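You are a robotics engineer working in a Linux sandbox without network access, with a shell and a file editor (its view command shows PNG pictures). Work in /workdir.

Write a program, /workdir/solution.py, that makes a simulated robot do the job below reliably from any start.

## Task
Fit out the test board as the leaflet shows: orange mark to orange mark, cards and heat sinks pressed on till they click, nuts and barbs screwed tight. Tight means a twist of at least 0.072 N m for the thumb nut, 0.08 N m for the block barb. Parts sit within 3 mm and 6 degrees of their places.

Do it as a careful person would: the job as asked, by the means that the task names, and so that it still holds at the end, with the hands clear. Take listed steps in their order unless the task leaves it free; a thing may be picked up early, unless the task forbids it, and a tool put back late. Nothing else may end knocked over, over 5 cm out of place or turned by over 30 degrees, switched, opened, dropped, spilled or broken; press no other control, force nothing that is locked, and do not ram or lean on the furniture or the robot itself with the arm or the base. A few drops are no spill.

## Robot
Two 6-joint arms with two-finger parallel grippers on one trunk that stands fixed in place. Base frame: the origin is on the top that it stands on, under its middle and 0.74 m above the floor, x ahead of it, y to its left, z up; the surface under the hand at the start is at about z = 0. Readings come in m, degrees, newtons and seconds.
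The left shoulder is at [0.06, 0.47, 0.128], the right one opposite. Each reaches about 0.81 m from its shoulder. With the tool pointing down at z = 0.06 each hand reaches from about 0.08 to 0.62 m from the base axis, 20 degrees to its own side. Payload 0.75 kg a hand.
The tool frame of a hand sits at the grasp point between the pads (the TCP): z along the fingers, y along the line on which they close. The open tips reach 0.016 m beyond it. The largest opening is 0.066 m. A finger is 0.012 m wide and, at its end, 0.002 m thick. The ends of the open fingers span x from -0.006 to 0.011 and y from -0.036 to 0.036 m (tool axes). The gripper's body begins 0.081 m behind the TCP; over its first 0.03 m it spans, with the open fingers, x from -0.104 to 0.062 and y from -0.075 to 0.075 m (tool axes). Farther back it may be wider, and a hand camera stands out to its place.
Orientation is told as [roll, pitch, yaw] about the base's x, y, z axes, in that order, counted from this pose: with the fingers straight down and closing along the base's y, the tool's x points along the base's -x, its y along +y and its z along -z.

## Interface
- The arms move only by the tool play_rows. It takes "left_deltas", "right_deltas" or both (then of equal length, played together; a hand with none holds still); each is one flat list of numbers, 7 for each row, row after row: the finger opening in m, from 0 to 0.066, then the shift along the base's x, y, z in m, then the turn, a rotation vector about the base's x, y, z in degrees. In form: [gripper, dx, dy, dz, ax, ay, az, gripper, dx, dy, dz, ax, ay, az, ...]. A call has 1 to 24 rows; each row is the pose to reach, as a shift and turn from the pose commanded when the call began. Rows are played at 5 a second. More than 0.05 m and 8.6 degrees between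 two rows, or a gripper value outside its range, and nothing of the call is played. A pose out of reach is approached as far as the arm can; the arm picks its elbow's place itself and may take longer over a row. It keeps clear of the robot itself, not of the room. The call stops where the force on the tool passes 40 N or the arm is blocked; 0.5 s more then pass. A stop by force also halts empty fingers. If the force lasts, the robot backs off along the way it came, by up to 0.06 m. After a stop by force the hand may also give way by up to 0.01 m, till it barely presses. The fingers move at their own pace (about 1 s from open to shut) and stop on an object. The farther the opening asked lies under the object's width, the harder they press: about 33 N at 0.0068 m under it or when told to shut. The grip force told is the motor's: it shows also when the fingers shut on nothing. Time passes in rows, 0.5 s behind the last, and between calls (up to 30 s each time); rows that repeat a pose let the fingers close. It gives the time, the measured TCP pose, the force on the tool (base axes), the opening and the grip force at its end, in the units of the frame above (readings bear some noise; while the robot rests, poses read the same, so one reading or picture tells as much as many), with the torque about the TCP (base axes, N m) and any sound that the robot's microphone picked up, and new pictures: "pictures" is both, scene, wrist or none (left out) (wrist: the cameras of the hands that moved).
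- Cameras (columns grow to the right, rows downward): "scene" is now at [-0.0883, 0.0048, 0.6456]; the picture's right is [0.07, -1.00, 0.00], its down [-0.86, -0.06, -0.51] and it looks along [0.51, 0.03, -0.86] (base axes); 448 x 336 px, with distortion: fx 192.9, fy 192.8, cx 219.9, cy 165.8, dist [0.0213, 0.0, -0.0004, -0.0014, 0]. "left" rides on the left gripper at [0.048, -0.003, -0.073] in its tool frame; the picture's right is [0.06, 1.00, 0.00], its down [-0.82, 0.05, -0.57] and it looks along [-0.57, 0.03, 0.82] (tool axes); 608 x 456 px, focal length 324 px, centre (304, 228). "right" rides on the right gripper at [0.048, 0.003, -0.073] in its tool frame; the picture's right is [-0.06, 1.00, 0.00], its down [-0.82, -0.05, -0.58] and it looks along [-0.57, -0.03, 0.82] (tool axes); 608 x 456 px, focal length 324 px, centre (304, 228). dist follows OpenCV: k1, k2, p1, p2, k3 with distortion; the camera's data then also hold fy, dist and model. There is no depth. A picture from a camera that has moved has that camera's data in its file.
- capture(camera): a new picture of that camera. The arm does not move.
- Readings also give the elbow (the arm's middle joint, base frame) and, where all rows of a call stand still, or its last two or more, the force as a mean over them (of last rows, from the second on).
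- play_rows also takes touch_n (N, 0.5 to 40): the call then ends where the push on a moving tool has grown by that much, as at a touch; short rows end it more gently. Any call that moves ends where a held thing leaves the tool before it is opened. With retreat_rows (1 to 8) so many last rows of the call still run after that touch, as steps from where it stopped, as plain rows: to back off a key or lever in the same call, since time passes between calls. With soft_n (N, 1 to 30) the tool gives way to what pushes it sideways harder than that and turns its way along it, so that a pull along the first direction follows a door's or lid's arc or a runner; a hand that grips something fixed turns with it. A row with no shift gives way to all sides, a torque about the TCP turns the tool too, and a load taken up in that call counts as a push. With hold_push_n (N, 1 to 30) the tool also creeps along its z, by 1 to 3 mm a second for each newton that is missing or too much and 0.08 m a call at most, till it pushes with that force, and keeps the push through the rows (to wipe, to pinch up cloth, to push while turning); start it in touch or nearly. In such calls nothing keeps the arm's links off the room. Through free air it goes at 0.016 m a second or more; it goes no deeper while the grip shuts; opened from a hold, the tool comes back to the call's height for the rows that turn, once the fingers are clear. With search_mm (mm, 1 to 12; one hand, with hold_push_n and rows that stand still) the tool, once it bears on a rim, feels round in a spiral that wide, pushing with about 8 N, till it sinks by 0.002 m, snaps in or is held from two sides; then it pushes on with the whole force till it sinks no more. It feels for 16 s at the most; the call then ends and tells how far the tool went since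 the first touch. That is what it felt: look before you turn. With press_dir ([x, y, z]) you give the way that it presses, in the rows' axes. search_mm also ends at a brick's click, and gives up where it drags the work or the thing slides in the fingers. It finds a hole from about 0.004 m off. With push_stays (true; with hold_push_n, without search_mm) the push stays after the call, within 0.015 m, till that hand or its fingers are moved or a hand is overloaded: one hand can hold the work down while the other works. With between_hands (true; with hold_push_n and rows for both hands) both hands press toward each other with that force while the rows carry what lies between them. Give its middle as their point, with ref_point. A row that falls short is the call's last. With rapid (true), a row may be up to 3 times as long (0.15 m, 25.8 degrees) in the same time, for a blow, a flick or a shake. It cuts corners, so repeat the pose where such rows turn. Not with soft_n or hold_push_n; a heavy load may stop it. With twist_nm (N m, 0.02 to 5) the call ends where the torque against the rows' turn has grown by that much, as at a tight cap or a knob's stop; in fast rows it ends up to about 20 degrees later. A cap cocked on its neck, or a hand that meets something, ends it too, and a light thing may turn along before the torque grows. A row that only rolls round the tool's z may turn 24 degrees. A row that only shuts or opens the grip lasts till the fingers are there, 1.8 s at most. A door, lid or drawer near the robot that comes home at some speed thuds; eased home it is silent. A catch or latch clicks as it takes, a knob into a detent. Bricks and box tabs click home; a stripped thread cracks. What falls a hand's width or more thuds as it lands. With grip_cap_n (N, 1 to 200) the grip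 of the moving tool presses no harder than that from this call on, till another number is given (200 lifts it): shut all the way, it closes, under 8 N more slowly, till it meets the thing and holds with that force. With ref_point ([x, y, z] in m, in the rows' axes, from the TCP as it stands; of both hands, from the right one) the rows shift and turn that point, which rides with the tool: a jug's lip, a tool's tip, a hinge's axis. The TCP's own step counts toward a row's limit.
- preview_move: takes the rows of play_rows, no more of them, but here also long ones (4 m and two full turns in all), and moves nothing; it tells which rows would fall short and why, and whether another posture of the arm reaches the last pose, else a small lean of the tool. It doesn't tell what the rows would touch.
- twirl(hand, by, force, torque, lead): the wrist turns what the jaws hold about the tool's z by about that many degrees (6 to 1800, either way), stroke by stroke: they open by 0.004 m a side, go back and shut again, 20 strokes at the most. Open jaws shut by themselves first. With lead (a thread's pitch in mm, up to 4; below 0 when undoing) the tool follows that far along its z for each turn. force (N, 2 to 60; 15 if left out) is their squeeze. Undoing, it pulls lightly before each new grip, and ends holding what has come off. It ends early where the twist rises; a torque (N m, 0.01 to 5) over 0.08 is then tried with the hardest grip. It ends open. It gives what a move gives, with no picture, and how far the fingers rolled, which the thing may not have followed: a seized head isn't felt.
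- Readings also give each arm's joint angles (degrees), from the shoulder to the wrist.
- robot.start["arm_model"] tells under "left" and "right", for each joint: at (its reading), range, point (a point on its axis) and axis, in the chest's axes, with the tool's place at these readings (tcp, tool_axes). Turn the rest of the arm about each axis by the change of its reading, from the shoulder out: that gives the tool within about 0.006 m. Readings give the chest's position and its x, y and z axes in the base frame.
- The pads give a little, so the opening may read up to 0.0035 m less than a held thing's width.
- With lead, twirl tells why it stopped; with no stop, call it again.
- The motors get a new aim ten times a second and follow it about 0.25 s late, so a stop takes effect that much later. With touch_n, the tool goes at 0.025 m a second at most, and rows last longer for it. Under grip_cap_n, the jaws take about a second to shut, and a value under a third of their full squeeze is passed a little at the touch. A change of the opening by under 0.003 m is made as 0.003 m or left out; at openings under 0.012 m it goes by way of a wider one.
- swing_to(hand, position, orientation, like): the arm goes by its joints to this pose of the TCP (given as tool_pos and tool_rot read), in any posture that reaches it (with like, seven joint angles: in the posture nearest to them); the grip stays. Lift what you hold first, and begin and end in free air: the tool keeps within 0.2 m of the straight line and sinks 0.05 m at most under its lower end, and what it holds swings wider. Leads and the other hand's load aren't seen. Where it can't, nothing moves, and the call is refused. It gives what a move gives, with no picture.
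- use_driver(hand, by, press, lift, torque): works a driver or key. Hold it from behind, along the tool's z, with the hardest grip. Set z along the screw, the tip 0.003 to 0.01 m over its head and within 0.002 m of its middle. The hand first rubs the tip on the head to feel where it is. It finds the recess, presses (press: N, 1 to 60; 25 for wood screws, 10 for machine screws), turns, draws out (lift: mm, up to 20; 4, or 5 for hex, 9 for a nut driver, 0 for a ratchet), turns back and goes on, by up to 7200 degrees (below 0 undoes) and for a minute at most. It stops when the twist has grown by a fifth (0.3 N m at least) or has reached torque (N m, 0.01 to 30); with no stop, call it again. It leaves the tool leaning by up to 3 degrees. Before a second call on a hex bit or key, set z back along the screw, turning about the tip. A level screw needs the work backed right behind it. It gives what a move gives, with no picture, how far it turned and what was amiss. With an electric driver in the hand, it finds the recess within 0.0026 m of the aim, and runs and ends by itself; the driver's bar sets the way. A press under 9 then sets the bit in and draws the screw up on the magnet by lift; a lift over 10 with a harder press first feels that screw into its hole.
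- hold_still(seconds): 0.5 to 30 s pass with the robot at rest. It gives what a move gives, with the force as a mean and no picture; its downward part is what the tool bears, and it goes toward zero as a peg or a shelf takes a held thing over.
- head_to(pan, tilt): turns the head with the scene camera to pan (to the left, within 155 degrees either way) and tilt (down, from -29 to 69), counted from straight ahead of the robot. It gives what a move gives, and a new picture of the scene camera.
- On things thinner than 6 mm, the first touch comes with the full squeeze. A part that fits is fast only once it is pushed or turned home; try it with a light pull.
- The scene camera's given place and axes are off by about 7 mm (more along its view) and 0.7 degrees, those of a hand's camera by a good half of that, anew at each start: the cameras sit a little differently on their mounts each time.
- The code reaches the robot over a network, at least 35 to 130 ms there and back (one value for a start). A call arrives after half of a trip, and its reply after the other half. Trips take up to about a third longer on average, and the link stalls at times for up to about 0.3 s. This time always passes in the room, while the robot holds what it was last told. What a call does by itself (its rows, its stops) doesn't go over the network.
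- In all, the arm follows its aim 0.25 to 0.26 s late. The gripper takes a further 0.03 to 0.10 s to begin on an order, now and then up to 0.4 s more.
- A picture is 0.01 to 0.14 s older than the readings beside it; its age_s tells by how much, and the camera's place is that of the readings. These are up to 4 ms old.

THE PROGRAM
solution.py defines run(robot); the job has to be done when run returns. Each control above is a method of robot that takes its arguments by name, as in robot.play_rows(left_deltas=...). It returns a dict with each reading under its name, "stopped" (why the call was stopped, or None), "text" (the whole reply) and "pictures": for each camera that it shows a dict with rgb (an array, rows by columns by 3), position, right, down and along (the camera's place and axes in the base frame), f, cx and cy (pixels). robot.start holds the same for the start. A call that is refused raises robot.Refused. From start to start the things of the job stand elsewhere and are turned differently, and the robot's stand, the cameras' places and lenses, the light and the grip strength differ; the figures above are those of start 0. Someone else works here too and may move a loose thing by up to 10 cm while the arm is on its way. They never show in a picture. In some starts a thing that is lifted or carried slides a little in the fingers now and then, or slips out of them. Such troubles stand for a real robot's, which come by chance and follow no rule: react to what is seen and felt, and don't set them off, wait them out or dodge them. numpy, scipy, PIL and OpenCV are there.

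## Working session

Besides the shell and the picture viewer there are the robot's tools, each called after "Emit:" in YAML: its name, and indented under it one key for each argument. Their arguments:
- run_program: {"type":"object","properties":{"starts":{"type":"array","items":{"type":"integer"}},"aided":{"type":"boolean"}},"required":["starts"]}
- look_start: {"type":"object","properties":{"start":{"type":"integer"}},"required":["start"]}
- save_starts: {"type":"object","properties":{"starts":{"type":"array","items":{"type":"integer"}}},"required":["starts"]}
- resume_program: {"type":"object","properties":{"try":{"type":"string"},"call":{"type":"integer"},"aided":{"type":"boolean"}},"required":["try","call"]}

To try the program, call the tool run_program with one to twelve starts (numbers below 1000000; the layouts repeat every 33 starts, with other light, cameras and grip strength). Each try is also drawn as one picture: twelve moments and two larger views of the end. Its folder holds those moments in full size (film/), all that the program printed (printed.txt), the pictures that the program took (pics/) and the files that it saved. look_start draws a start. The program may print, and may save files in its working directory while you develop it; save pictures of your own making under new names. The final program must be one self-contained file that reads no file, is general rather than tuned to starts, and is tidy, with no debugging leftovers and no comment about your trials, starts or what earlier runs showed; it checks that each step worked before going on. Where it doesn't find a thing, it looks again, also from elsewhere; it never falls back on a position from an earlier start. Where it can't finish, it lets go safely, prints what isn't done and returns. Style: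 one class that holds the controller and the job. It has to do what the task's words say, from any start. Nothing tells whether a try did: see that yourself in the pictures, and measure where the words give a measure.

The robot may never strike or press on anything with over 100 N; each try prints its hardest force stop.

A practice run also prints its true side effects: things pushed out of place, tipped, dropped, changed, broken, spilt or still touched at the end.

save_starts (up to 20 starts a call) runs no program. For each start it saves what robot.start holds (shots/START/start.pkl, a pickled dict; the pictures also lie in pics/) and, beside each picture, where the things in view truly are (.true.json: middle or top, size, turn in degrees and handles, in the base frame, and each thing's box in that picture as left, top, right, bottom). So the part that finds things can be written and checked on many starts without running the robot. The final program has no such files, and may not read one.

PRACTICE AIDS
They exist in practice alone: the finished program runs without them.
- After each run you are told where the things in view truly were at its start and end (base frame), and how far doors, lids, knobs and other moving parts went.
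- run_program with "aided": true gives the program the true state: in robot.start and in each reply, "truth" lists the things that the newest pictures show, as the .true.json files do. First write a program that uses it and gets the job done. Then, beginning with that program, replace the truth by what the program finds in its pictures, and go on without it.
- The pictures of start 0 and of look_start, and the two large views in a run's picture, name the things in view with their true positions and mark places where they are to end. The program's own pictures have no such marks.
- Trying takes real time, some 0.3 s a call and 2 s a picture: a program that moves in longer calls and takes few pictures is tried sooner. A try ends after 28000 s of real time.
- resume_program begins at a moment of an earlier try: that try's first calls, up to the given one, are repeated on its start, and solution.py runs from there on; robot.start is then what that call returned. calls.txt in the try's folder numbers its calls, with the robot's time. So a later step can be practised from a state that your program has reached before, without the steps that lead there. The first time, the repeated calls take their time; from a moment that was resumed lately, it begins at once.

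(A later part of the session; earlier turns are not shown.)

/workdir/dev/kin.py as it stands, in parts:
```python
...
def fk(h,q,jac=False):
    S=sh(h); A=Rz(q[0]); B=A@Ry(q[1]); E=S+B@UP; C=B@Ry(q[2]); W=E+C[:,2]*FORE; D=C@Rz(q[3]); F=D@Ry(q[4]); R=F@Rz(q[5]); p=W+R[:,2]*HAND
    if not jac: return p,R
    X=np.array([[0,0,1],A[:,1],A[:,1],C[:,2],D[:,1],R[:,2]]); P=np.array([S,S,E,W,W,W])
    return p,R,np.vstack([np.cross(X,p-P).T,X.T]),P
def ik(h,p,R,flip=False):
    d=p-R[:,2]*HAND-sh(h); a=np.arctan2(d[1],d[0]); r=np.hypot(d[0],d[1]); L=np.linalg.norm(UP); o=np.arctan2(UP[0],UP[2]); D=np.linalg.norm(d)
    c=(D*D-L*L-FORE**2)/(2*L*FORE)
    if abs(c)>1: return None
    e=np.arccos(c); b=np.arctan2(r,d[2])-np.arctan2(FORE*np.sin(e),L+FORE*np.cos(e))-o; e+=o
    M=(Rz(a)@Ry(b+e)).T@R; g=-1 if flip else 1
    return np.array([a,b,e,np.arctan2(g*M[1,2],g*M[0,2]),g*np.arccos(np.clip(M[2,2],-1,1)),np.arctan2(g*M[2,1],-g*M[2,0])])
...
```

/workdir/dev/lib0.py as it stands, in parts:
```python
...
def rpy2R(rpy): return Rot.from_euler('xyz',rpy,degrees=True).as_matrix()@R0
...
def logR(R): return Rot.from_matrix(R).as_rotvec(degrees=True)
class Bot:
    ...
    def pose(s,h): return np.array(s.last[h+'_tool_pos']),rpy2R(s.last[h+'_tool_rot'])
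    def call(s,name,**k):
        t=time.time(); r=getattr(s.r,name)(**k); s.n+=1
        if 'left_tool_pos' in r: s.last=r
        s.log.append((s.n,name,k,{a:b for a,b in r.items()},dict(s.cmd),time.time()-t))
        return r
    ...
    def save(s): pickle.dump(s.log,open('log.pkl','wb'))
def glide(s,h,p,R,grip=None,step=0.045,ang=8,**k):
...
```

View /workdir/v/a.png

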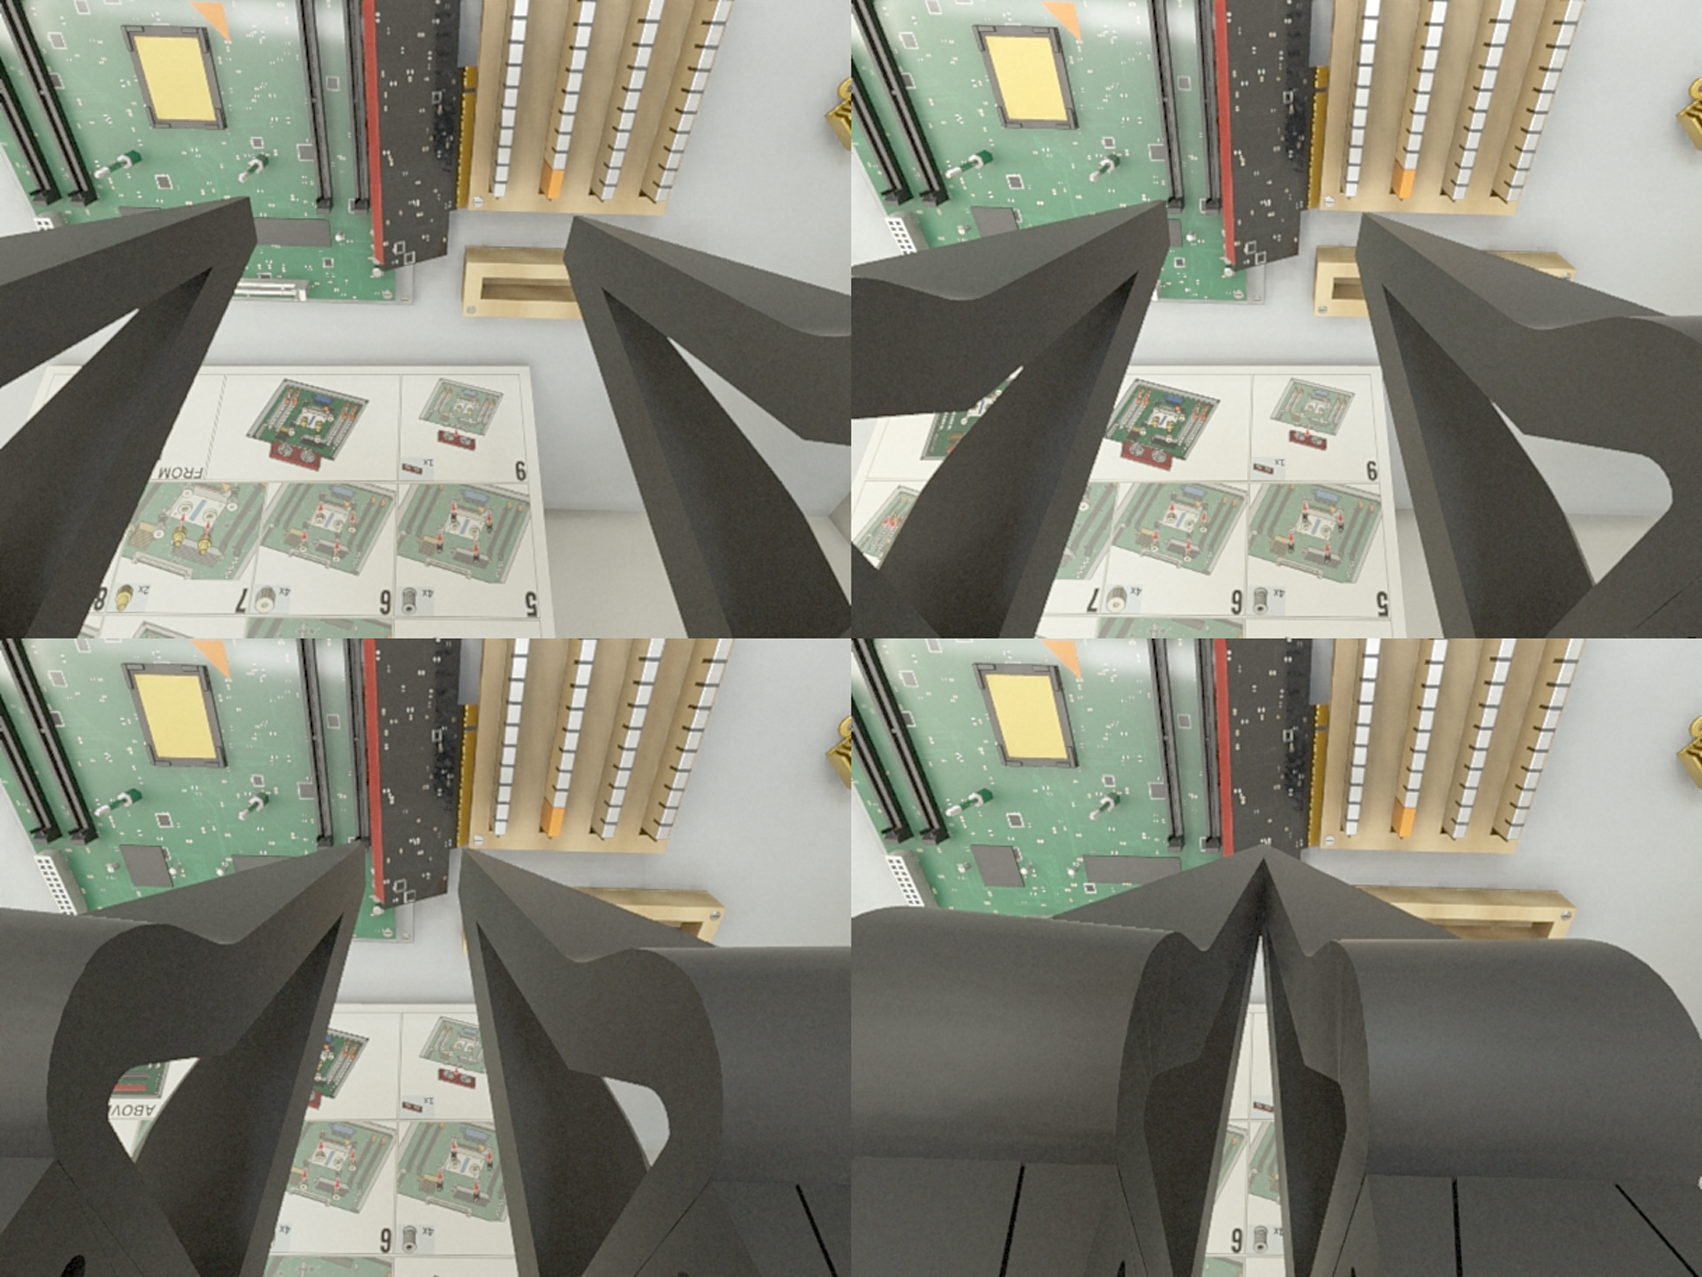

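```bash
cd /workdir/dev; time python3 cal2.py; grep small ../runs/009_start20/out.txt | cut -c1-230 | head -32
```

```text
0 plain rms [0.34 0.26 0.39 0.06 0.03 0.04] board [ 1.23 -2.67  1.62] -0.05 []
0 base xyz rms [0.22 0.16 0.3  0.04 0.03 0.04] board [ 0.28 -1.41  0.05] 0.12 [-1.7   2.46  0.76  1.42 -1.05 -0.8 ]
0 links rms [0.27 0.22 0.33 0.04 0.03 0.04] board [ 0.05 -3.    0.64] -0.07 [-1.94 -3.12 -3.49 -3.24]
0 tilt rms [0.27 0.25 0.23 0.04 0.03 0.03] board [ 1.92 -2.72  1.15] -0.04 [-0.4   3.94  3.27  3.37]
0 flex rms [0.35 0.26 0.32 0.05 0.04 0.04] board [ 0.97 -2.62  1.78] -0.05 [ 0.    0.4  -1.73  2.77 -0.59  0.    0.    0.33 -0.91  0.64 -0.97  0.  ]
0 lash rms [0.31 0.25 0.37 0.05 0.04 0.04] board [ 1.03 -2.64  1.63] -0.05 [ 0.14 -0.24 -0.8  -0.19 -0.33 -0.15  0.16 -0.13 -0.46 -0.19 -0.03 -0.18]
0 all rms [0.17 0.16 0.14 0.03 0.02 0.03] board [ 0.78 -1.39  0.  ] 0.13 
1 plain rms [0.34 0.46 0.38 0.04 0.09 0.05] board [-5.61 -4.29 -0.99] 0.25 []
1 base xyz rms [0.28 0.44 0.32 0.05 0.08 0.05] board [-3.23 -4.03 -0.1 ] -0.28 [ 5.7   0.76  0.08 -2.47  3.27  0.02]
1 links rms [0.3  0.44 0.33 0.04 0.08 0.05] board [-4.76 -5.11 -0.75] 0.18 [ 3.51  4.94 -0.85  0.46]
1 tilt rms [0.33 0.45 0.39 0.04 0.05 0.05] board [-5.48 -4.26 -0.77] 0.27 [ 2.66  1.02 -8.32  5.35]
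1 flex rms [0.34 0.47 0.33 0.04 0.07 0.06] board [-5.4  -4.36 -1.45] 0.24 [ 0.   -0.43 -3.47  1.91  1.16  0.    0.   -0.3  -0.89  9.17  3.94  0.  ]
1 lash rms [0.29 0.47 0.37 0.04 0.07 0.05] board [-5.42 -4.39 -1.07] 0.24 [-0.38  0.16  0.63 -0.25  0.05 -0.32 -0.28 -0.25 -0.25 -0.94 -0.07  0.07]
1 all rms [0.28 0.43 0.28 0.04 0.04 0.05] board [-2.96 -4.19 -0.02] -0.27 
36 small t 40.4 left [0.3165, 0.0271, 0.1575] [9.9, -1.8, -73.7] err [  0.3  -1.2 -11.2] F [2.9, -4.2, 0.4] T [-0.11, -0.06, -0.02] w 0.0659 0.0 q [63.6, 29.3, 0.0, 61.9, -9.5, 85.4, -9.5] None 0.96s
38 small t 41.3 left [0.3164, 0.0273, 0.1579] [9.9, -1.8, -73.7] err [ -0.8  -1.  -10.8] F [1.7, -4.4, -1.2] T [-0.14, -0.09, 0.01] w 0.0659 0.1 q [63.6, 29.3, 0.0, 61.9, -9.5, 85.4, -9.5] None 1.10s
40 small t 42.3 left [0.3167, 0.0275, 0.1581] [9.9, -1.8, -73.7] err [ -1.5  -0.8 -10.6] F [2.0, -5.1, 0.0] T [0.0, -0.04, 0.0] w 0.0659 0.1 q [63.6, 29.2, 0.0, 61.9, -9.5, 85.4, -9.5] None 0.89s
42 small t 43.2 left [0.3186, 0.0287, 0.1582] [9.9, -1.7, -73.7] err [ -1.6   0.4 -10.5] F [-1.1, 1.7, -3.1] T [-0.11, -0.07, 0.01] w 0.0659 0.0 q [63.3, 29.2, 0.0, 61.9, -9.5, 85.5, -9.8] None 0.99s
44 small t 44.2 left [0.3186, 0.0289, 0.1586] [9.9, -1.7, -73.6] err [ -0.6   0.6 -10.1] F [-1.9, 2.8, -2.4] T [-0.07, -0.08, -0.01] w 0.0659 0.1 q [63.3, 29.2, 0.0, 61.8, -9.5, 85.5, -9.8] None 0.94s
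46 small t 45.1 left [0.3187, 0.0291, 0.1587] [9.9, -1.8, -73.6] err [  0.5   0.8 -10. ] F [2.5, -4.7, 0.9] T [0.09, 0.04, -0.03] w 0.0659 0.0 q [63.3, 29.2, 0.0, 61.8, -9.5, 85.6, -9.8] None 0.93s
48 small t 46.0 left [0.3168, 0.0277, 0.1589] [9.9, -1.8, -73.6] err [ 0.6 -0.6 -9.8] F [4.7, -7.4, 1.6] T [0.11, 0.05, -0.03] w 0.0659 0.0 q [63.5, 29.2, 0.0, 61.9, -9.5, 85.5, -9.5] None 1.39s
50 small t 47.0 left [0.3152, 0.0277, 0.1578] [9.9, -1.7, -73.7] err [  1.   -0.6 -10.9] F [4.1, -8.1, 1.3] T [0.08, 0.07, 0.01] w 0.0659 0.0 q [63.7, 29.1, 0.0, 62.1, -9.5, 85.5, -9.4] None 1.07s
52 small t 47.9 left [0.3119, 0.0271, 0.1576] [9.9, -1.7, -73.7] err [  0.7  -1.2 -11.1] F [4.0, -8.7, 1.6] T [0.07, 0.05, 0.01] w 0.0659 0.0 q [64.1, 28.9, 0.0, 62.5, -9.5, 85.4, -9.0] None 1.39s
54 small t 48.9 left [0.3092, 0.0278, 0.1582] [9.9, -1.6, -73.7] err [  1.   -0.5 -10.5] F [4.3, -9.7, 1.8] T [0.11, 0.1, 0.02] w 0.0659 0.0 q [64.3, 28.6, 0.0, 63.0, -9.5, 85.3, -8.7] None 1.11s
80 small t 76.7 left [0.3227, 0.0543, 0.085] [-8.3, 1.9, -44.1] err [-0.8  2.8 -1.6] F [-3.3, 4.0, -0.4] T [-0.01, -0.12, -0.02] w 0.0659 0.0 q [54.3, 30.1, 0.0, 74.4, 8.8, 76.1, 8.1] None 1.27s
82 small t 77.6 left [0.3227, 0.0543, 0.085] [-8.3, 1.9, -44.1] err [-0.8  1.8 -1.6] F [0.0, 0.1, 0.5] T [0.07, -0.04, -0.02] w 0.0659 0.2 q [54.3, 30.1, 0.0, 74.4, 8.8, 76.1, 8.1] None 1.20s
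84 small t 78.6 left [0.3227, 0.0543, 0.0849] [-8.3, 1.9, -44.3] err [-0.8  0.8 -1.7] F [1.9, -1.4, 0.8] T [0.1, -0.02, 0.0] w 0.0659 0.0 q [54.3, 30.1, 0.0, 74.4, 8.8, 76.1, 7.9] None 1.09s
86 small t 79.5 left [0.3219, 0.0562, 0.0822] [-8.3, 2.2, -44.4] err [-1.6  0.7 -4.4] F [3.2, -4.8, 0.5] T [0.15, 0.02, -0.04] w 0.0659 0.1 q [54.2, 30.1, 0.0, 75.0, 8.8, 75.9, 7.7] None 1.13s
88 small t 80.5 left [0.3218, 0.0563, 0.0821] [-8.3, 2.3, -44.4] err [-1.7  1.8 -4.5] F [0.5, 0.4, 0.0] T [0.04, -0.02, -0.04] w 0.0659 0.1 q [54.2, 30.1, 0.0, 75.0, 8.8, 75.9, 7.7] None 1.04s
90 small t 81.4 left [0.3219, 0.0563, 0.0822] [-8.3, 2.3, -44.4] err [-1.6  2.8 -4.4] F [-0.6, 0.8, -0.3] T [-0.02, -0.06, -0.01] w 0.0659 0.2 q [54.2, 30.1, 0.0, 75.0, 8.8, 75.9, 7.7] None 1.21s
92 small t 82.3 left [0.322, 0.056, 0.0826] [-8.3, 2.2, -44.4] err [-1.5  4.5 -4. ] F [-3.8, 4.7, -2.1] T [-0.12, -0.09, -0.01] w 0.0659 0.2 q [54.2, 30.1, 0.0, 74.9, 8.8, 76.0, 7.7] None 0.99s
94 small t 83.3 left [0.3226, 0.0538, 0.0854] [-8.3, 1.9, -44.3] err [-0.9  4.3 -1.2] F [-3.7, 6.5, -1.0] T [-0.08, -0.1, 0.01] w 0.0659 0.1 q [54.3, 30.1, 0.0, 74.3, 8.8, 76.2, 8.0] None 1.26s
96 small t 84.2 left [0.3225, 0.0503, 0.086] [-8.4, 1.9, -44.2] err [-1.   3.8 -0.6] F [-5.6, 5.3, -0.3] T [-0.07, -0.11, 0.0] w 0.0659 0.0 q [54.5, 30.6, 0.0, 73.3, 8.8, 76.6, 8.3] None 1.15s
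98 small t 85.2 left [0.3227, 0.0474, 0.0854] [-8.4, 1.9, -44.3] err [-0.8  3.9 -1.2] F [-3.3, 5.9, -0.9] T [-0.08, -0.09, -0.01] w 0.0659 0.0 q [54.7, 31.2, 0.0, 72.5, 8.8, 76.8, 8.4] None 1.11s
124 small t 108.8 left [0.2337, 0.1527, 0.1772] [5.3, 3.0, -98.5] err [ 0.2 -0.7 -3.1] F [1.3, -3.6, -0.2] T [-0.08, 0.03, -0.02] w 0.0659 0.0 q [64.6, 0.9, 0.0, 99.0, -6.2, 79.8, -32.9] None 1.00s
126 small t 109.8 left [0.2334, 0.1531, 0.1773] [5.2, 3.1, -98.5] err [-0.1 -0.3 -4. ] F [0.7, -1.6, -1.2] T [-0.11, -0.03, 0.04] w 0.0659 0.1 q [64.6, 0.8, 0.0, 99.0, -6.2, 79.9, -32.9] None 1.17s
128 small t 110.7 left [0.233, 0.1538, 0.1774] [5.1, 3.2, -98.5] err [-0.5  0.4 -4.9] F [1.8, -0.9, -1.2] T [-0.09, -0.03, 0.0] w 0.0659 0.1 q [64.7, 0.8, 0.0, 99.0, -6.2, 80.1, -32.9] None 1.36s
130 small t 111.7 left [0.2328, 0.1543, 0.1781] [5.0, 3.4, -98.6] err [-0.7  0.9 -6.2] F [1.1, -1.6, -2.1] T [-0.14, -0.02, -0.01] w 0.0659 0.1 q [64.7, 0.8, 0.0, 98.9, -6.2, 80.3, -33.1] None 1.13s
132 small t 112.6 left [0.2328, 0.1544, 0.1784] [5.0, 3.4, -98.6] err [-0.7  1.  -4.9] F [0.7, -1.4, -2.6] T [-0.03, 0.0, -0.03] w 0.0659 0.2 q [64.7, 0.7, 0.0, 98.9, -6.2, 80.4, -33.1] None 1.10s
134 small t 113.5 left [0.2329, 0.1544, 0.1786] [5.1, 3.3, -98.6] err [-0.6  1.  -3.7] F [1.6, -1.1, -0.3] T [0.04, 0.08, 0.04] w 0.0659 0.0 q [64.7, 0.7, 0.0, 98.9, -6.2, 80.4, -33.1] None 1.08s
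136 small t 114.5 left [0.2332, 0.1535, 0.1788] [5.2, 3.1, -98.6] err [-0.3  0.1 -1.5] F [1.0, -2.7, 0.0] T [0.13, 0.06, 0.02] w 0.0659 0.1 q [64.6, 0.7, 0.0, 98.9, -6.2, 80.2, -33.1] None 1.49s
138 small t 115.4 left [0.2336, 0.1525, 0.1788] [5.4, 2.8, -98.6] err [ 0.1 -0.9  0.5] F [1.7, -5.0, 1.3] T [0.09, 0.09, 0.0] w 0.0659 0.1 q [64.6, 0.7, 0.0, 98.9, -6.2, 79.8, -33.1] None 1.09s
140 small t 116.4 left [0.2338, 0.1528, 0.1762] [5.4, 2.8, -98.7] err [ 0.3 -0.6  0.9] F [2.2, -4.0, 1.8] T [0.09, 0.1, 0.0] w 0.0659 0.0 q [64.6, 0.7, 0.0, 99.4, -6.2, 79.3, -33.1] None 1.07s
142 small t 117.3 left [0.2336, 0.1529, 0.1737] [5.5, 2.7, -98.7] err [ 0.1 -0.5  1.4] F [1.4, -3.4, 1.7] T [0.07, 0.08, 0.01] w 0.0659 0.0 q [64.6, 0.7, 0.0, 99.9, -6.2, 78.7, -33.0] None 1.01s
179 small t 157.7 right [0.2406, -0.0399, 0.1178] [5.1, 24.9, -31.5] err [-2.4 -1.5 -5. ] F [2.8, 4.5, -0.2] T [-0.11, 0.01, 0.04] w 0.0659 0.2 q [56.8, 19.9, 0.0, 87.9, 26.8, 69.7, 80.5] None 1.18s
181 small t 158.7 right [0.2415, -0.0403, 0.1179] [5.1, 24.9, -31.5] err [-2.5 -1.9 -4.9] F [1.4, 2.4, -1.3] T [0.04, -0.03, -0.03] w 0.0659 0.1 q [56.7, 19.9, 0.0, 87.9, 26.8, 69.7, 80.4] None 0.98s
real	0m34.195s
user	0m33.598s
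sys	0m0.412s
```

```bash
cd /workdir/dev; cat > lag1.py <<'E'
from bmap1 import *
np.set_printoptions(precision=2,suppress=True,linewidth=190)
for d in ['009_start20','009_start13','009_start0']:
  try: L=pickle.load(open(f'/workdir/runs/{d}/log.pkl','rb'))
  except Exception as e: print(d,e); continue
  L=[l for l in L if l[1]=='play_rows']; rows={'left':[],'right':[]}; big={'left':[],'right':[]}
  def st(r,h):
    p,R=np.array(r[h+'_tool_pos']),rpy2R(r[h+'_tool_rot']); q=ik(h,p,R); J=fk(h,q,True)[2]
    return p,R,q,J,J.T@np.r_[r[h+'_force'],r[h+'_ft_torque']]
  for a,b in zip(L,L[1:]):
    h='left' if 'left_deltas' in b[2] else 'right'; D=np.array(b[2][h+'_deltas']).reshape(-1,7)
    p,R,q,J,t=st(a[3],h); p2,R2,q2,J2,t2=st(b[3],h)
    if len(D)==1 and np.abs(D[0,1:]).max()<0.004:
        dc=np.linalg.solve(J,np.r_[D[0,1:4],np.radians(D[0,4:])]); rows[h].append(np.r_[np.degrees(dc),np.degrees(q2-q),t,t2])
    else: big[h].append(np.r_[np.degrees(q2-q),t2])
  for h in rows:
    A=np.array(rows[h]); B=np.array(big[h]); dl=A[:,:6]-A[:,6:12]; dt=A[:,18:]-A[:,12:18]
    k=(dl*dt).sum(0)/(dt*dt).sum(0); print(d,h,'deg/Nm',k,'resid',(dl-k*dt).std(0),'mean',(dl-k*dt).mean(0))
    print('   pos',np.array([np.median(B[B[:,j]>3,6+j]) for j in range(6)]),'neg',np.array([np.median(B[B[:,j]<-3,6+j]) for j in range(6)]),'sd',np.array([np.std(B[B[:,j]<-3,6+j]) for j in range(6)]))
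    if d=='009_start20' and h=='left':
        for r in A: print(r[:6],r[6:12],r[18:])
E
python3 lag1.py
```

```text
009_start20 left deg/Nm [ 0.01  0.11 -0.17 -0.04  0.04 -0.16] resid [0.07 0.15 0.2  0.03 0.12 0.14] mean [ 0.    0.03 -0.01  0.   -0.01 -0.01]
   pos [ 0.1   0.66 -1.84  0.07  1.43 -0.01] neg [ 0.03 -0.21  2.1   0.04 -1.2   0.01] sd [0.28 0.18 0.33 0.09 0.41 0.03]
[ 0.1   0.11 -0.18 -0.01  0.05  0.11] [-0.04 -0.09  0.14  0.03  0.02 -0.45] [ 0.19 -0.18 -1.28  0.16 -1.14 -0.  ]
[ 0.1   0.11 -0.18 -0.01  0.05  0.11] [-0.   -0.06  0.02 -0.    0.04  0.01] [-0.37  0.59 -0.74 -0.1  -1.08 -0.04]
[ 0.1   0.11 -0.18 -0.01  0.05  0.11] [ 0.04 -0.01 -0.02 -0.    0.02  0.05] [-0.42  0.15 -1.12 -0.06 -1.11 -0.  ]
[ 0.21  0.22 -0.36 -0.01  0.11  0.23] [ 0.25  0.03 -0.07  0.    0.09  0.27] [-0.04  1.39  1.24 -0.13  0.31 -0.03]
[-0.1  -0.11  0.18  0.01 -0.05 -0.11] [ 0.01 -0.03 -0.02  0.    0.07 -0.08] [-0.12  1.02  1.33 -0.13  0.6  -0.  ]
[-0.1  -0.11  0.18  0.01 -0.05 -0.11] [ 0.03 -0.11  0.17 -0.02 -0.16  0.  ] [-0.14 -0.2  -1.26  0.06 -0.98  0.05]
[-0.21 -0.22  0.36  0.01 -0.11 -0.23] [-0.27  0.1  -0.2   0.01  0.14 -0.25] [ 0.15 -0.43 -2.14  0.24 -1.64  0.05]
[-0.21 -0.22  0.36  0.01 -0.11 -0.23] [-0.17 -0.1   0.37  0.02 -0.16 -0.1 ] [-0.24 -0.29 -2.15  0.04 -1.72  0.01]
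[-0.31 -0.32  0.53  0.02 -0.16 -0.34] [-0.37 -0.22  0.4   0.02 -0.12 -0.4 ] [-0.41 -0.45 -2.37  0.01 -1.84  0.  ]
[-0.31 -0.31  0.52  0.02 -0.15 -0.34] [-0.25 -0.35  0.47  0.03  0.02 -0.25] [-0.5  -0.45 -2.59 -0.04 -1.99  0.  ]
[ 0.07 -0.16  0.28 -0.   -0.1   0.08] [-0.02 -0.03  0.02 -0.09 -0.11  0.01] [-0.34  0.34  1.45  0.08  0.96  0.03]
[ 0.07 -0.16  0.28 -0.   -0.1   0.09] [0. 0. 0. 0. 0. 0.] [ 0.01 -0.21 -0.09  0.07  0.05  0.01]
[ 0.07 -0.16  0.28 -0.   -0.1   0.09] [-0.    0.03 -0.02  0.    0.03  0.2 ] [ 0.42 -0.42 -0.77  0.17 -0.39 -0.01]
[ 0.14 -0.33  0.56 -0.01 -0.21  0.17] [ 0.07 -0.04  0.61 -0.06 -0.24  0.23] [ 0.03 -0.38 -1.6  -0.02 -1.01  0.02]
[-0.07  0.16 -0.28  0.    0.1  -0.09] [ 0.    0.05 -0.06 -0.01  0.11 -0.01] [0.27 0.02 0.03 0.17 0.03 0.04]
[-0.07  0.16 -0.28  0.    0.1  -0.09] [ 0.01  0.01 -0.03  0.    0.03  0.01] [-0.05  0.14  0.31  0.05  0.15  0.02]
[-0.14  0.33 -0.56  0.01  0.21 -0.17] [-0.02 -0.03 -0.03  0.02 -0.04 -0.02] [-0.35  1.15  2.11  0.05  1.05  0.03]
[-0.14  0.33 -0.56  0.01  0.21 -0.17] [-0.11  0.07 -0.67  0.06  0.27 -0.27] [0.18 0.68 2.19 0.27 1.35 0.01]
[-0.2   0.5  -0.84  0.01  0.31 -0.25] [-0.21  0.52 -0.99 -0.09  0.41 -0.35] [-0.96  0.35  2.01 -0.17  1.4   0.02]
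[-0.2   0.5  -0.86  0.01  0.32 -0.25] [-0.18  0.55 -0.83  0.01  0.26 -0.12] [0.15 0.62 1.95 0.24 1.22 0.03]
[-0.   -0.03 -0.16 -0.    0.19  0.02] [-0.01 -0.26  0.36  0.09 -0.18  0.26] [-0.23  0.2  -0.95 -0.12 -0.82  0.01]
[-0.   -0.03 -0.15 -0.    0.19  0.02] [-0.   -0.   -0.02 -0.03  0.16  0.02] [-0.02  0.41 -0.19 -0.06 -0.46 -0.05]
[ 0.   -0.03 -0.15 -0.    0.19  0.02] [ 0.01 -0.06  0.05 -0.03  0.15  0.02] [ 0.41  0.42 -0.13  0.21 -0.41 -0.01]
[ 0.   -0.06 -0.31 -0.01  0.37  0.04] [-0.01  0.01 -0.15  0.02  0.35  0.12] [ 0.06  0.72  0.01 -0.02 -0.52 -0.  ]
[-0.    0.03  0.16  0.   -0.19 -0.02] [ 0.01 -0.03 -0.03 -0.    0.05  0.01] [-0.05  0.99  0.35 -0.05 -0.34  0.03]
[ 0.    0.03  0.16  0.   -0.19 -0.02] [-0.   -0.09  0.07  0.03 -0.12 -0.01] [ 0.35  0.26 -0.26  0.13 -0.26 -0.03]
[ 0.    0.06  0.31  0.01 -0.37 -0.04] [-0.    0.03 -0.07 -0.03 -0.18 -0.01] [-0.13  0.29 -0.57 -0.04 -0.43 -0.  ]
[ 0.    0.06  0.31  0.01 -0.37 -0.04] [-0.01 -0.03  0.04  0.01 -0.37 -0.04] [-0.33 -0.08 -1.57 -0.12 -0.93  0.01]
[ 0.    0.09  0.47  0.01 -0.56 -0.06] [ 0.05  0.04  0.45  0.01 -0.51  0.1 ] [ 0.   -0.31 -1.56  0.06 -0.79  0.01]
[ 0.    0.1   0.46  0.01 -0.56 -0.06] [-0.04 -0.04  0.53  0.04 -0.63 -0.11] [-0.14 -0.35 -1.34 -0.03 -0.64 -0.  ]
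009_start20 right deg/Nm [-0.11  0.1  -0.22  0.22  0.16 -0.98] resid [0.07 0.15 0.12 0.07 0.1  0.1 ] mean [ 0.01  0.02  0.   -0.   -0.    0.02]
   pos [-0.25  1.02 -1.93 -0.01  1.61 -0.01] neg [-0.1  -0.24  2.18  0.05 -1.38  0.  ] sd [0.55 0.29 0.65 0.13 1.15 0.02]
009_start13 left deg/Nm [-0.01  0.11 -0.17  0.03  0.04 -0.33] resid [0.07 0.17 0.2  0.04 0.15 0.09] mean [-0.01  0.02 -0.01  0.01  0.   -0.04]
   pos [-0.1   0.6  -1.66 -0.07  1.25 -0.  ] neg [-0.06  0.04  1.86 -0.   -1.11  0.01] sd [0.37 0.16 0.24 0.1  0.45 0.03]
009_start13 right deg/Nm [-0.06  0.02 -0.21  0.18  0.25  0.59] resid [0.08 0.18 0.2  0.1  0.11 0.13] mean [-0.01  0.03 -0.01 -0.01  0.01 -0.  ]
   pos [-0.16  0.79 -1.81 -0.05  1.25 -0.01] neg [-0.12 -0.05  1.77  0.05 -1.35  0.01] sd [0.37 0.34 0.57 0.09 1.11 0.02]
009_start0 [Errno 2] No such file or directory: '/workdir/runs/009_start0/log.pkl'
```

```bash
cd /workdir; cat > solution.py <<'E'
import sys; sys.path.insert(0,'/workdir/dev')
from lib0 import *
np.set_printoptions(precision=2,suppress=True,linewidth=190)
def run(robot):
    sys.stdout=open('out.txt','w')
    b=Bot(robot); h='left'
    b.glide('right',[0.3,-0.42,0.2],[0,0,0])
    b.glide(h,[0.3,0.06,0.12],[0,0,-30]); b.glide(h,[0.3,0.06,0.09],[0,0,-30])
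    def Q(): return ik(h,*b.pose(h))
    def step(dqs,tag='',**k):
        q=Q(); p,R=fk(h,q); rows=[]
        for dq in dqs:
            a,B=fk(h,q+np.radians(dq)); rows+=[0.066,*(a-p),*logR(B@R.T)]
        r=b.call('play_rows',left_deltas=[float(x) for x in rows],pictures='none',**k)
        print(tag,np.array(dqs[-1]),'->',np.degrees(Q()-q),'dp',(b.pose(h)[0]-p)*1000,r['left_force'],r['left_ft_torque'],round(r['t'],1))
    Z=np.zeros(6); E=np.eye(6)
    for i in range(5): step([Z],'zero')
    for i in range(2): step([Z]*10,'zero10')
    for j in range(6):
        s=[0.1,0.2,0.25,0.4,0.2,0.4][j]
        step([E[j]*-3],'big')
        step([Z],'zero')
        for i in range(7): step([E[j]*s],'j%d'%j)
        step([Z],'zero')
        for i in range(7): step([-E[j]*s],'j%d'%j)
        step([E[j]*3],'big'); step([Z],'zero')
    for k in range(2):
        step([np.array([1,1,1,2,1,2])*a for a in (1,-0.8,0.6,-0.45,0.3,-0.15,0)],'dither'); step([Z],'zero')
    for j in (0,1,2,4):
        for s in (1,-1): step([E[j]*s*0.4],'after'); step([np.array([1,1,1,2,1,2])*a for a in (1,-0.8,0.6,-0.45,0.3,-0.15,0)],'dither')
    print(b.last['text'])
    b.save(); sys.stdout.flush()
E
```

```text
(no output)
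```

Emit:
run_program:
  starts: [0,13]
  aided: true

```text
start 0: the program ran to its end; ended at 129 s after 144 calls; force stops 0; side effects: none; picture: runs/010_start0/film.png
truly, at the start (base frame, m): processor middle [0.243, -0.183, 0.016], turned 0.0 degrees; water block middle [0.416, -0.236, 0.014], turned -174.0 degrees; mounting spring middle [0.43, -0.151, 0.009], turned -143.0 degrees; narrow heat sink middle [0.298, 0.428, 0.007], turned 167.0 degrees; long heat sink middle [0.055, 0.15, 0.007], turned 35.0 degrees; square heat sink middle [0.487, 0.466, 0.008], turned -48.0 degrees; thumb nut middle [0.193, 0.047, 0.008], turned 87.0 degrees; thumb nut middle [0.136, -0.098, 0.008], turned 3.0 degrees; thumb nut middle [0.068, -0.311, 0.008], turned -9.0 degrees; thumb nut middle [0.069, -0.225, 0.008], turned 89.0 degrees; block barb middle [0.317, -0.274, 0.014], turned -47.0 degrees; block barb middle [0.564, -0.176, 0.01], turned 1.0 degrees; memory stick middle [0.295, 0.308, 0.022], turned -90.0 degrees; memory stick middle [0.295, 0.276, 0.022], turned -90.0 degrees; memory stick middle [0.295, 0.244, 0.022], turned 90.0 degrees; memory stick middle [0.295, 0.212, 0.022], turned -90.0 degrees
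truly, at the end (base frame, m): processor middle [0.243, -0.183, 0.016], turned 0.0 degrees; water block middle [0.416, -0.236, 0.014], turned -174.0 degrees; narrow heat sink middle [0.298, 0.428, 0.007], turned 167.0 degrees; long heat sink middle [0.055, 0.15, 0.007], turned 35.0 degrees; square heat sink middle [0.487, 0.466, 0.008], turned -48.0 degrees; thumb nut middle [0.193, 0.047, 0.008], turned 87.0 degrees; thumb nut middle [0.136, -0.098, 0.008], turned 3.0 degrees; thumb nut middle [0.068, -0.311, 0.008], turned -9.0 degrees; thumb nut middle [0.069, -0.225, 0.008], turned 89.0 degrees; block barb middle [0.317, -0.274, 0.014], turned -47.0 degrees; block barb middle [0.564, -0.176, 0.01], turned 1.0 degrees; memory stick middle [0.295, 0.308, 0.022], turned -90.0 degrees; memory stick middle [0.295, 0.276, 0.022], turned -90.0 degrees; memory stick middle [0.295, 0.244, 0.022], turned 90.0 degrees; memory stick middle [0.295, 0.212, 0.022], turned -90.0 degrees; graphics card middle [0.499, 0.262, 0.008], turned -87.0 degrees

start 13: the program ran to its end; ended at 129 s after 144 calls; force stops 0; side effects: none; picture: runs/010_start13/film.png
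truly, at the start (base frame, m): processor middle [0.242, -0.232, 0.012], turned 15.0 degrees; water block middle [0.433, -0.231, 0.014], turned -82.0 degrees; mounting spring middle [0.108, -0.083, 0.009], turned 137.0 degrees; mounting spring middle [0.109, -0.038, 0.009], turned 141.0 degrees; mounting spring middle [0.159, -0.286, 0.009], turned -53.0 degrees; mounting spring middle [0.331, -0.137, 0.009], turned 112.0 degrees; narrow heat sink middle [0.303, 0.423, 0.007], turned -81.0 degrees; long heat sink middle [0.491, 0.154, 0.007], turned -94.0 degrees; square heat sink middle [0.028, 0.234, 0.008], turned -46.0 degrees; thumb nut middle [0.474, -0.137, 0.008], turned 153.0 degrees; thumb nut middle [0.388, -0.13, 0.008], turned 63.0 degrees; thumb nut middle [0.324, -0.188, 0.012], turned 77.0 degrees; thumb nut middle [0.179, 0.022, 0.008], turned 58.0 degrees; block barb middle [0.147, -0.05, 0.01], turned -70.0 degrees; block barb middle [0.491, -0.077, 0.01], turned 152.0 degrees; memory stick middle [0.295, 0.308, 0.022], turned -90.0 degrees
truly, at the end (base frame, m): processor middle [0.242, -0.232, 0.012], turned 15.0 degrees; water block middle [0.433, -0.231, 0.014], turned -82.0 degrees; mounting spring middle [0.108, -0.083, 0.009], turned 137.0 degrees; mounting spring middle [0.159, -0.286, 0.009], turned -53.0 degrees; mounting spring middle [0.331, -0.137, 0.009], turned 112.0 degrees; narrow heat sink middle [0.303, 0.423, 0.007], turned -81.0 degrees; long heat sink middle [0.491, 0.154, 0.007], turned -94.0 degrees; square heat sink middle [0.028, 0.234, 0.008], turned -46.0 degrees; thumb nut middle [0.388, -0.13, 0.008], turned 63.0 degrees; thumb nut middle [0.324, -0.188, 0.012], turned 77.0 degrees; thumb nut middle [0.179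, 0.022, 0.008], turned 58.0 degrees; block barb middle [0.147, -0.05, 0.01], turned -70.0 degrees; block barb middle [0.491, -0.077, 0.01], turned 152.0 degrees; memory stick middle [0.295, 0.308, 0.022], turned -90.0 degrees; memory stick middle [0.295, 0.276, 0.022], turned -90.0 degrees; memory stick middle [0.295, 0.244, 0.022], turned 90.0 degrees
```

```bash
cd /workdir; python3 - <<'E'
import re
for l in open('runs/010_start0/out.txt').read().split('\n')[:140]:
    m=re.findall(r'\[([^\]]*)\]',l)
    if len(m)<5: print(l[:200]); continue
    c=[float(x) for x in m[0].split()]; j=max(range(6),key=lambda i:abs(c[i]))
    print(l.split()[0],'%d %+.2f'%(j,c[j]),'|',' '.join('%+.2f'%float(x) if abs(float(x))>0.025 else '  .  ' for x in m[1].split()),'|',m[3].replace(',',''))
E
```

```text
zero 0 +0.00 |   .   +0.08 +0.04   .   -0.13   .   | 0.6 0.0 1.9
zero 0 +0.00 |   .     .   +0.06   .   -0.05   .   | -0.2 -1.0 2.0
zero 0 +0.00 |   .     .   +0.06   .   -0.05   .   | 0.3 -1.8 1.9
zero 0 +0.00 |   .   +0.04 -0.03   .     .     .   | 0.6 -0.5 1.6
zero 0 +0.00 |   .   +0.04 -0.03 -0.05 +0.07 +0.03 | 1.3 -1.1 2.0
zero10 0 +0.00 |   .   -0.04 +0.15   .   -0.11 +0.03 | 0.7 -0.5 0.7
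zero10 0 +0.00 |   .   +0.09 -0.06 +0.04 +0.11 -0.03 | -0.1 -0.6 1.6
big 0 -3.00 | -3.06 +0.07   .   +0.09   .   +0.12 | -1.0 2.1 1.6
zero 0 +0.00 |   .     .     .     .   -0.03   .   | -2.0 2.6 -0.1
j0 0 +0.10 |   .     .     .     .     .     .   | -1.8 1.9 0.2
j0 0 +0.10 |   .     .   +0.04   .   -0.03   .   | -1.2 1.5 0.9
j0 0 +0.10 | +0.09   .   -0.06   .   +0.03   .   | -0.8 1.0 0.2
j0 0 +0.10 | +0.08   .   +0.03 +0.09   .   -0.04 | -0.9 1.3 0.2
j0 0 +0.10 | +0.07   .     .     .     .   +0.07 | -0.3 1.2 -0.7
j0 0 +0.10 | +0.17 +0.03 -0.05   .     .   +0.17 | -1.4 2.9 0.4
j0 0 +0.10 | +0.06   .     .     .     .   -0.14 | 0.7 -2.4 0.5
zero 0 +0.00 |   .     .   +0.04   .   -0.03   .   | 1.0 -1.3 1.2
j0 0 -0.10 |   .     .     .     .     .   -0.10 | 0.3 -0.1 0.4
j0 0 -0.10 |   .     .     .     .     .   -0.10 | 0.8 -0.9 0.3
j0 0 -0.10 | +0.04   .     .   -0.09 -0.04 -0.03 | 0.9 -3.3 1.6
j0 0 -0.10 |   .     .   +0.05 -0.23 -0.06 +0.54 | 0.4 0.3 0.5
j0 0 -0.10 |   .     .     .     .     .     .   | 0.4 -0.8 0.8
j0 0 -0.10 |   .     .     .     .     .     .   | -0.3 0.9 0.3
j0 0 -0.10 |   .     .     .     .     .     .   | -0.5 2.1 0.9
big 0 +3.00 | +2.71   .     .   +0.03 +0.34   .   | -0.2 1.6 0.2
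zero 0 +0.00 |   .     .     .     .     .     .   | -0.4 -0.3 -0.3
big 1 -3.00 | -0.05 -1.55 -0.07 +0.17 +0.11 -0.20 | -0.1 0.1 -3.6
zero 0 +0.00 |   .     .   -0.07   .   +0.08   .   | 0.3 0.1 -2.5
j1 1 +0.20 |   .     .     .   +0.05 -0.07 -0.03 | 1.9 -3.2 -0.6
j1 1 +0.20 | +0.04   .     .   -0.09   .   +0.07 | 0.8 -0.1 -0.9
j1 1 +0.20 |   .     .   -0.04   .   -0.17   .   | 2.8 -4.7 -0.5
j1 1 +0.20 | -0.03   .     .   -0.04 -0.13   .   | 1.7 -2.9 -1.3
j1 1 +0.20 |   .     .   +0.04   .   -0.03   .   | 1.0 -1.3 0.1
j1 1 +0.20 |   .   +0.06 -0.10 -0.05 +0.12 +0.03 | 0.2 -0.7 -0.2
j1 1 +0.20 |   .   -0.05 +0.11 +0.05 -0.14 -0.03 | 0.8 -1.3 1.1
zero 0 +0.00 |   .     .     .     .     .     .   | 0.7 -1.9 2.3
j1 1 -0.20 |   .   +0.05 -0.08 -0.05 +0.12   .   | 0.6 0.2 0.5
j1 1 -0.20 |   .   -0.04 +0.07   .   -0.03   .   | -0.1 1.2 -0.5
j1 1 -0.20 | +0.03 +0.05 -0.11 +0.03 +0.42   .   | -0.5 0.9 -1.6
j1 1 -0.20 |   .     .     .   +0.14   .   +0.05 | 0.2 -1.4 -0.9
j1 1 -0.20 | -0.03   .     .   -0.04 -0.13   .   | 1.7 -3.0 0.0
j1 1 -0.20 |   .   -0.07 +0.07 +0.05 -0.09 -0.03 | 2.0 -2.2 -1.1
j1 1 -0.20 |   .     .     .     .   +0.03   .   | 1.5 -3.7 -2.0
big 1 +3.00 | +0.08 +1.02   .   -0.10   .   +0.20 | -0.2 -0.7 2.1
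zero 0 +0.00 | +0.03 +0.05   .   -0.05 +0.04 +0.05 | -0.2 -0.2 2.2
big 2 -3.00 | -0.04 +0.03 -1.73 +0.05 -0.22 -0.03 | -3.1 5.3 -0.9
zero 0 +0.00 |   .     .   -0.19 +0.05 +0.09 -0.03 | -3.7 3.6 -0.7
j2 2 +0.25 |   .     .     .   -0.04 -0.12 +0.04 | -1.1 2.0 0.1
j2 2 +0.25 |   .   +0.08 -0.09 +0.06 -0.08 -0.10 | -0.5 3.0 -0.4
j2 2 +0.25 |   .   +0.19 -0.08   .   +0.11   .   | -0.8 2.5 -0.2
j2 2 +0.25 |   .     .   +0.17 +0.04   .   -0.03 | 0.8 -2.3 3.2
j2 2 +0.25 |   .     .   +0.05 -0.14   .   +0.05 | -0.4 -1.2 1.3
j2 2 +0.25 | +0.04 +0.06 +0.23   .   +0.16 +0.04 | -1.3 1.4 -0.3
j2 2 +0.25 | -0.04 +0.04 +0.31 +0.03   .   -0.05 | 1.4 -2.0 2.2
zero 0 +0.00 |   .     .   +0.05   .   -0.04   .   | -0.5 -1.1 1.0
j2 2 -0.25 |   .     .   +0.05   .   -0.04   .   | -2.0 3.9 -0.8
j2 2 -0.25 |   .     .   -0.03   .     .     .   | -1.9 3.3 -0.7
j2 2 -0.25 |   .   +0.03 -0.27   .   +0.24   .   | -4.5 5.6 -0.4
j2 2 -0.25 |   .     .     .   -0.13 -0.17 +0.06 | -3.0 4.2 0.5
j2 2 -0.25 |   .   +0.07 -0.37 +0.15 +0.03 +0.04 | -2.5 4.2 0.1
j2 2 -0.25 |   .     .   -0.46 +0.03   .   -0.10 | -2.7 6.4 -1.0
j2 2 -0.25 |   .     .   -0.16 -0.13 -0.03 +0.03 | 0.0 1.6 1.0
big 2 +3.00 | -0.05 +0.07 +2.22 +0.12 -0.04 -0.21 | 1.4 -2.6 2.0
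zero 0 +0.00 |   .   -0.07 +0.19   .   -0.12 +0.08 | 1.4 -2.4 1.2
big 3 -3.00 |   .   +0.08 +0.15 -2.62 -0.08 -0.40 | 2.2 -2.5 1.1
zero 0 +0.00 |   .     .     .   -0.14   .   +0.06 | 1.6 -2.5 0.8
j3 3 +0.40 |   .   -0.04 +0.09 +0.09   .   +0.26 | -1.3 1.4 -0.4
j3 3 +0.40 |   .   -0.04 +0.07 +0.04 +0.11 +0.07 | -1.0 2.9 -0.5
j3 3 +0.40 |   .   +0.09 -0.12 +0.56 +0.11 -0.06 | -0.6 2.1 0.4
j3 3 +0.40 | +0.03 -0.03   .   +0.61   .   -0.23 | 0.4 -0.7 0.6
j3 3 +0.40 |   .     .   +0.03   .     .     .   | 0.5 -0.9 1.1
j3 3 +0.40 | -0.03 +0.06 +0.03 +0.61 -0.10 +0.21 | 0.7 -0.4 0.1
j3 3 +0.40 | +0.04 -0.03   .   +0.47 +0.03   .   | -1.2 1.3 -0.4
zero 0 +0.00 |   .   +0.03 -0.03 +0.09 +0.05 -0.05 | -0.6 1.2 -0.2
j3 3 -0.40 | -0.06 -0.04 +0.18 +0.05 -0.23 -0.07 | 1.4 -3.8 1.5
j3 3 -0.40 |   .     .   +0.03 -0.38 -0.03   .   | -0.2 0.1 -0.4
j3 3 -0.40 |   .     .   -0.07 -0.43 +0.20 +0.03 | -0.8 1.9 0.1
j3 3 -0.40 |   .   +0.03   .   -0.50 -0.17 +0.13 | 2.1 -4.4 1.5
j3 3 -0.40 |   .     .   +0.05 -0.32 -0.10   .   | 0.4 -0.5 -0.5
j3 3 -0.40 |   .     .     .   -0.52   .   +0.05 | 0.5 -0.2 0.5
j3 3 -0.40 |   .   -0.03   .   -0.37 +0.05   .   | 0.4 -0.6 0.4
big 3 +3.00 | +0.03 +0.03 -0.06 +2.56 +0.17 -0.07 | -0.8 0.2 0.4
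zero 0 +0.00 |   .     .   +0.04 +0.23 -0.03   .   | -0.6 0.2 -0.1
big 4 -3.00 | -0.03 -0.04 +0.06 +0.09 -2.61 -0.04 | -2.1 2.8 0.2
zero 0 +0.00 | +0.04   .     .   -0.09 -0.04 +0.07 | -1.7 3.6 0.2
j4 4 +0.20 |   .   +0.05 -0.08 +0.05 -0.06   .   | 1.3 -0.7 -0.2
j4 4 +0.20 |   .     .     .     .     .     .   | 0.2 -1.6 0.6
j4 4 +0.20 |   .     .   +0.03   .     .     .   | 1.7 -3.8 0.8
j4 4 +0.20 |   .   -0.05 +0.03 +0.08 +0.29 -0.05 | -0.8 2.0 0.5
j4 4 +0.20 |   .     .   +0.03   .     .     .   | 1.7 -2.4 0.0
j4 4 +0.20 |   .   +0.07 -0.03 -0.04 +0.63   .   | -1.6 1.1 -0.7
j4 4 +0.20 |   .     .     .     .     .     .   | 0.1 -1.0 -0.2
zero 0 +0.00 |   .     .   +0.03   .     .     .   | 1.3 -1.1 -0.3
j4 4 -0.20 |   .     .     .     .     .     .   | -0.6 -2.1 -0.2
j4 4 -0.20 |   .     .     .     .     .     .   | -2.2 3.2 -1.8
j4 4 -0.20 |   .     .   -0.06 -0.13 -0.14 -0.03 | -0.8 -0.8 0.3
j4 4 -0.20 |   .     .     .     .     .     .   | -0.9 3.3 -0.6
j4 4 -0.20 | -0.04   .   +0.06 +0.17 -0.53   .   | 0.9 -1.0 0.9
j4 4 -0.20 |   .   +0.06 -0.10 -0.09   .   -0.06 | 0.3 -0.6 0.0
j4 4 -0.20 | +0.04 -0.03 +0.05 -0.09 -0.07 +0.07 | -1.1 2.8 0.1
big 4 +3.00 |   .   -0.04 +0.05 -0.07 +2.13   .   | 0.0 -1.4 0.1
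zero 0 +0.00 |   .   +0.05 -0.06 +0.03 +0.37   .   | -1.1 2.4 0.0
big 5 -3.00 |   .     .     .     .     .   -2.69 | -0.2 -0.1 -0.5
zero 0 +0.00 |   .     .     .     .     .   -0.10 | -0.2 0.0 -0.4
j5 5 +0.40 |   .     .   +0.03   .     .     .   | 0.0 0.2 -1.1
j5 5 +0.40 |   .     .     .     .     .   +0.30 | -2.1 2.3 -1.2
j5 5 +0.40 |   .     .   -0.03   .     .   +0.39 | -1.8 2.5 0.6
j5 5 +0.40 |   .     .     .     .     .   +0.50 | 0.1 0.4 -1.0
j5 5 +0.40 |   .     .     .     .     .   +0.50 | -0.3 0.2 -0.3
j5 5 +0.40 |   .     .     .     .     .   +0.50 | -0.4 0.5 -0.4
j5 5 +0.40 |   .     .     .     .     .   +0.40 | -0.6 0.8 0.3
zero 0 +0.00 |   .     .     .     .     .     .   | -0.1 0.9 1.3
j5 5 -0.40 |   .     .   +0.03   .     .   -0.19 | 0.3 0.9 -0.3
j5 5 -0.40 |   .     .     .     .     .   -0.30 | 0.3 -0.1 0.7
j5 5 -0.40 |   .     .     .     .     .   -0.30 | -2.2 3.3 -0.3
j5 5 -0.40 |   .     .     .     .     .   -0.50 | -0.1 -0.8 -0.1
j5 5 -0.40 |   .     .     .     .     .   -0.40 | -0.4 -0.4 -0.1
j5 5 -0.40 |   .     .     .     .     .   -0.30 | -0.8 1.3 -0.3
j5 5 -0.40 |   .   +0.04 -0.09 +0.03 +0.18 -0.52 | -1.5 4.0 -0.1
big 5 +3.00 |   .   -0.03   .     .     .   +2.39 | -1.7 2.4 -1.0
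zero 0 +0.00 |   .     .     .     .     .   +0.20 | -2.0 2.9 -0.8
dither 0 +0.00 | -0.03 +0.28 -0.23 -0.14   .   +0.21 | 1.2 -2.8 0.2
zero 0 +0.00 |   .     .     .     .     .     .   | 1.0 -1.4 0.1
dither 0 +0.00 | -0.12 -0.06 +0.60 +0.35 -0.12 -0.41 | 1.0 -1.6 -1.2
zero 0 +0.00 |   .     .     .     .   +0.03   .   | 0.8 -1.5 -1.5
after 0 +0.40 | +0.22   .     .     .     .   +0.22 | 1.1 -3.6 0.2
dither 0 +0.00 | +0.24 -0.04 -0.21 -0.09 +0.20 +0.06 | 0.1 0.5 -0.5
after 0 -0.40 | -0.03   .   -0.07 -0.14 +0.09 +0.21 | -0.4 1.0 -0.6
dither 0 +0.00 | -0.24   .   +0.15 +0.14 -0.21 -0.18 | 1.7 -0.9 0.3
after 1 +0.40 | +0.03   .     .   -0.14 +0.05 +0.07 | -2.4 3.5 -0.4
dither 0 +0.00 |   .   +0.22 -0.27 -0.09   .     .   | 0.0 -1.0 -0.4
after 1 -0.40 |   .     .     .   +0.15 -0.27 -0.03 | 2.1 -5.0 0.4
dither 0 +0.00 | -0.06 -0.08 +0.07 -0.05 +0.09 -0.05 | 0.8 -0.8 -0.4
after 2 +0.40 |   .     .     .     .     .     .   | -0.3 -2.2 0.6
dither 0 +0.00 | +0.09 +0.04 +0.33 -0.16 +0.12 +0.14 | 1.2 -1.7 -0.8
after 2 -0.40 |   .   -0.03   .   +0.14 -0.03 +0.06 | -1.4 2.3 -1.2
dither 0 +0.00 | -0.06 -0.04   .     .   -0.21 -0.17 | -0.4 1.6 -1.4
after 4 +0.40 |   .   +0.04 -0.11 +0.07 +0.57   .   | -3.0 3.9 -1.8
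dither 0 +0.00 | -0.25   .   -0.08 +0.05   .   -0.26 | 0.1 0.0 -0.8
after 4 -0.40 |   .     .     .     .     .   +0.09 | -0.6 0.0 -1.0
```

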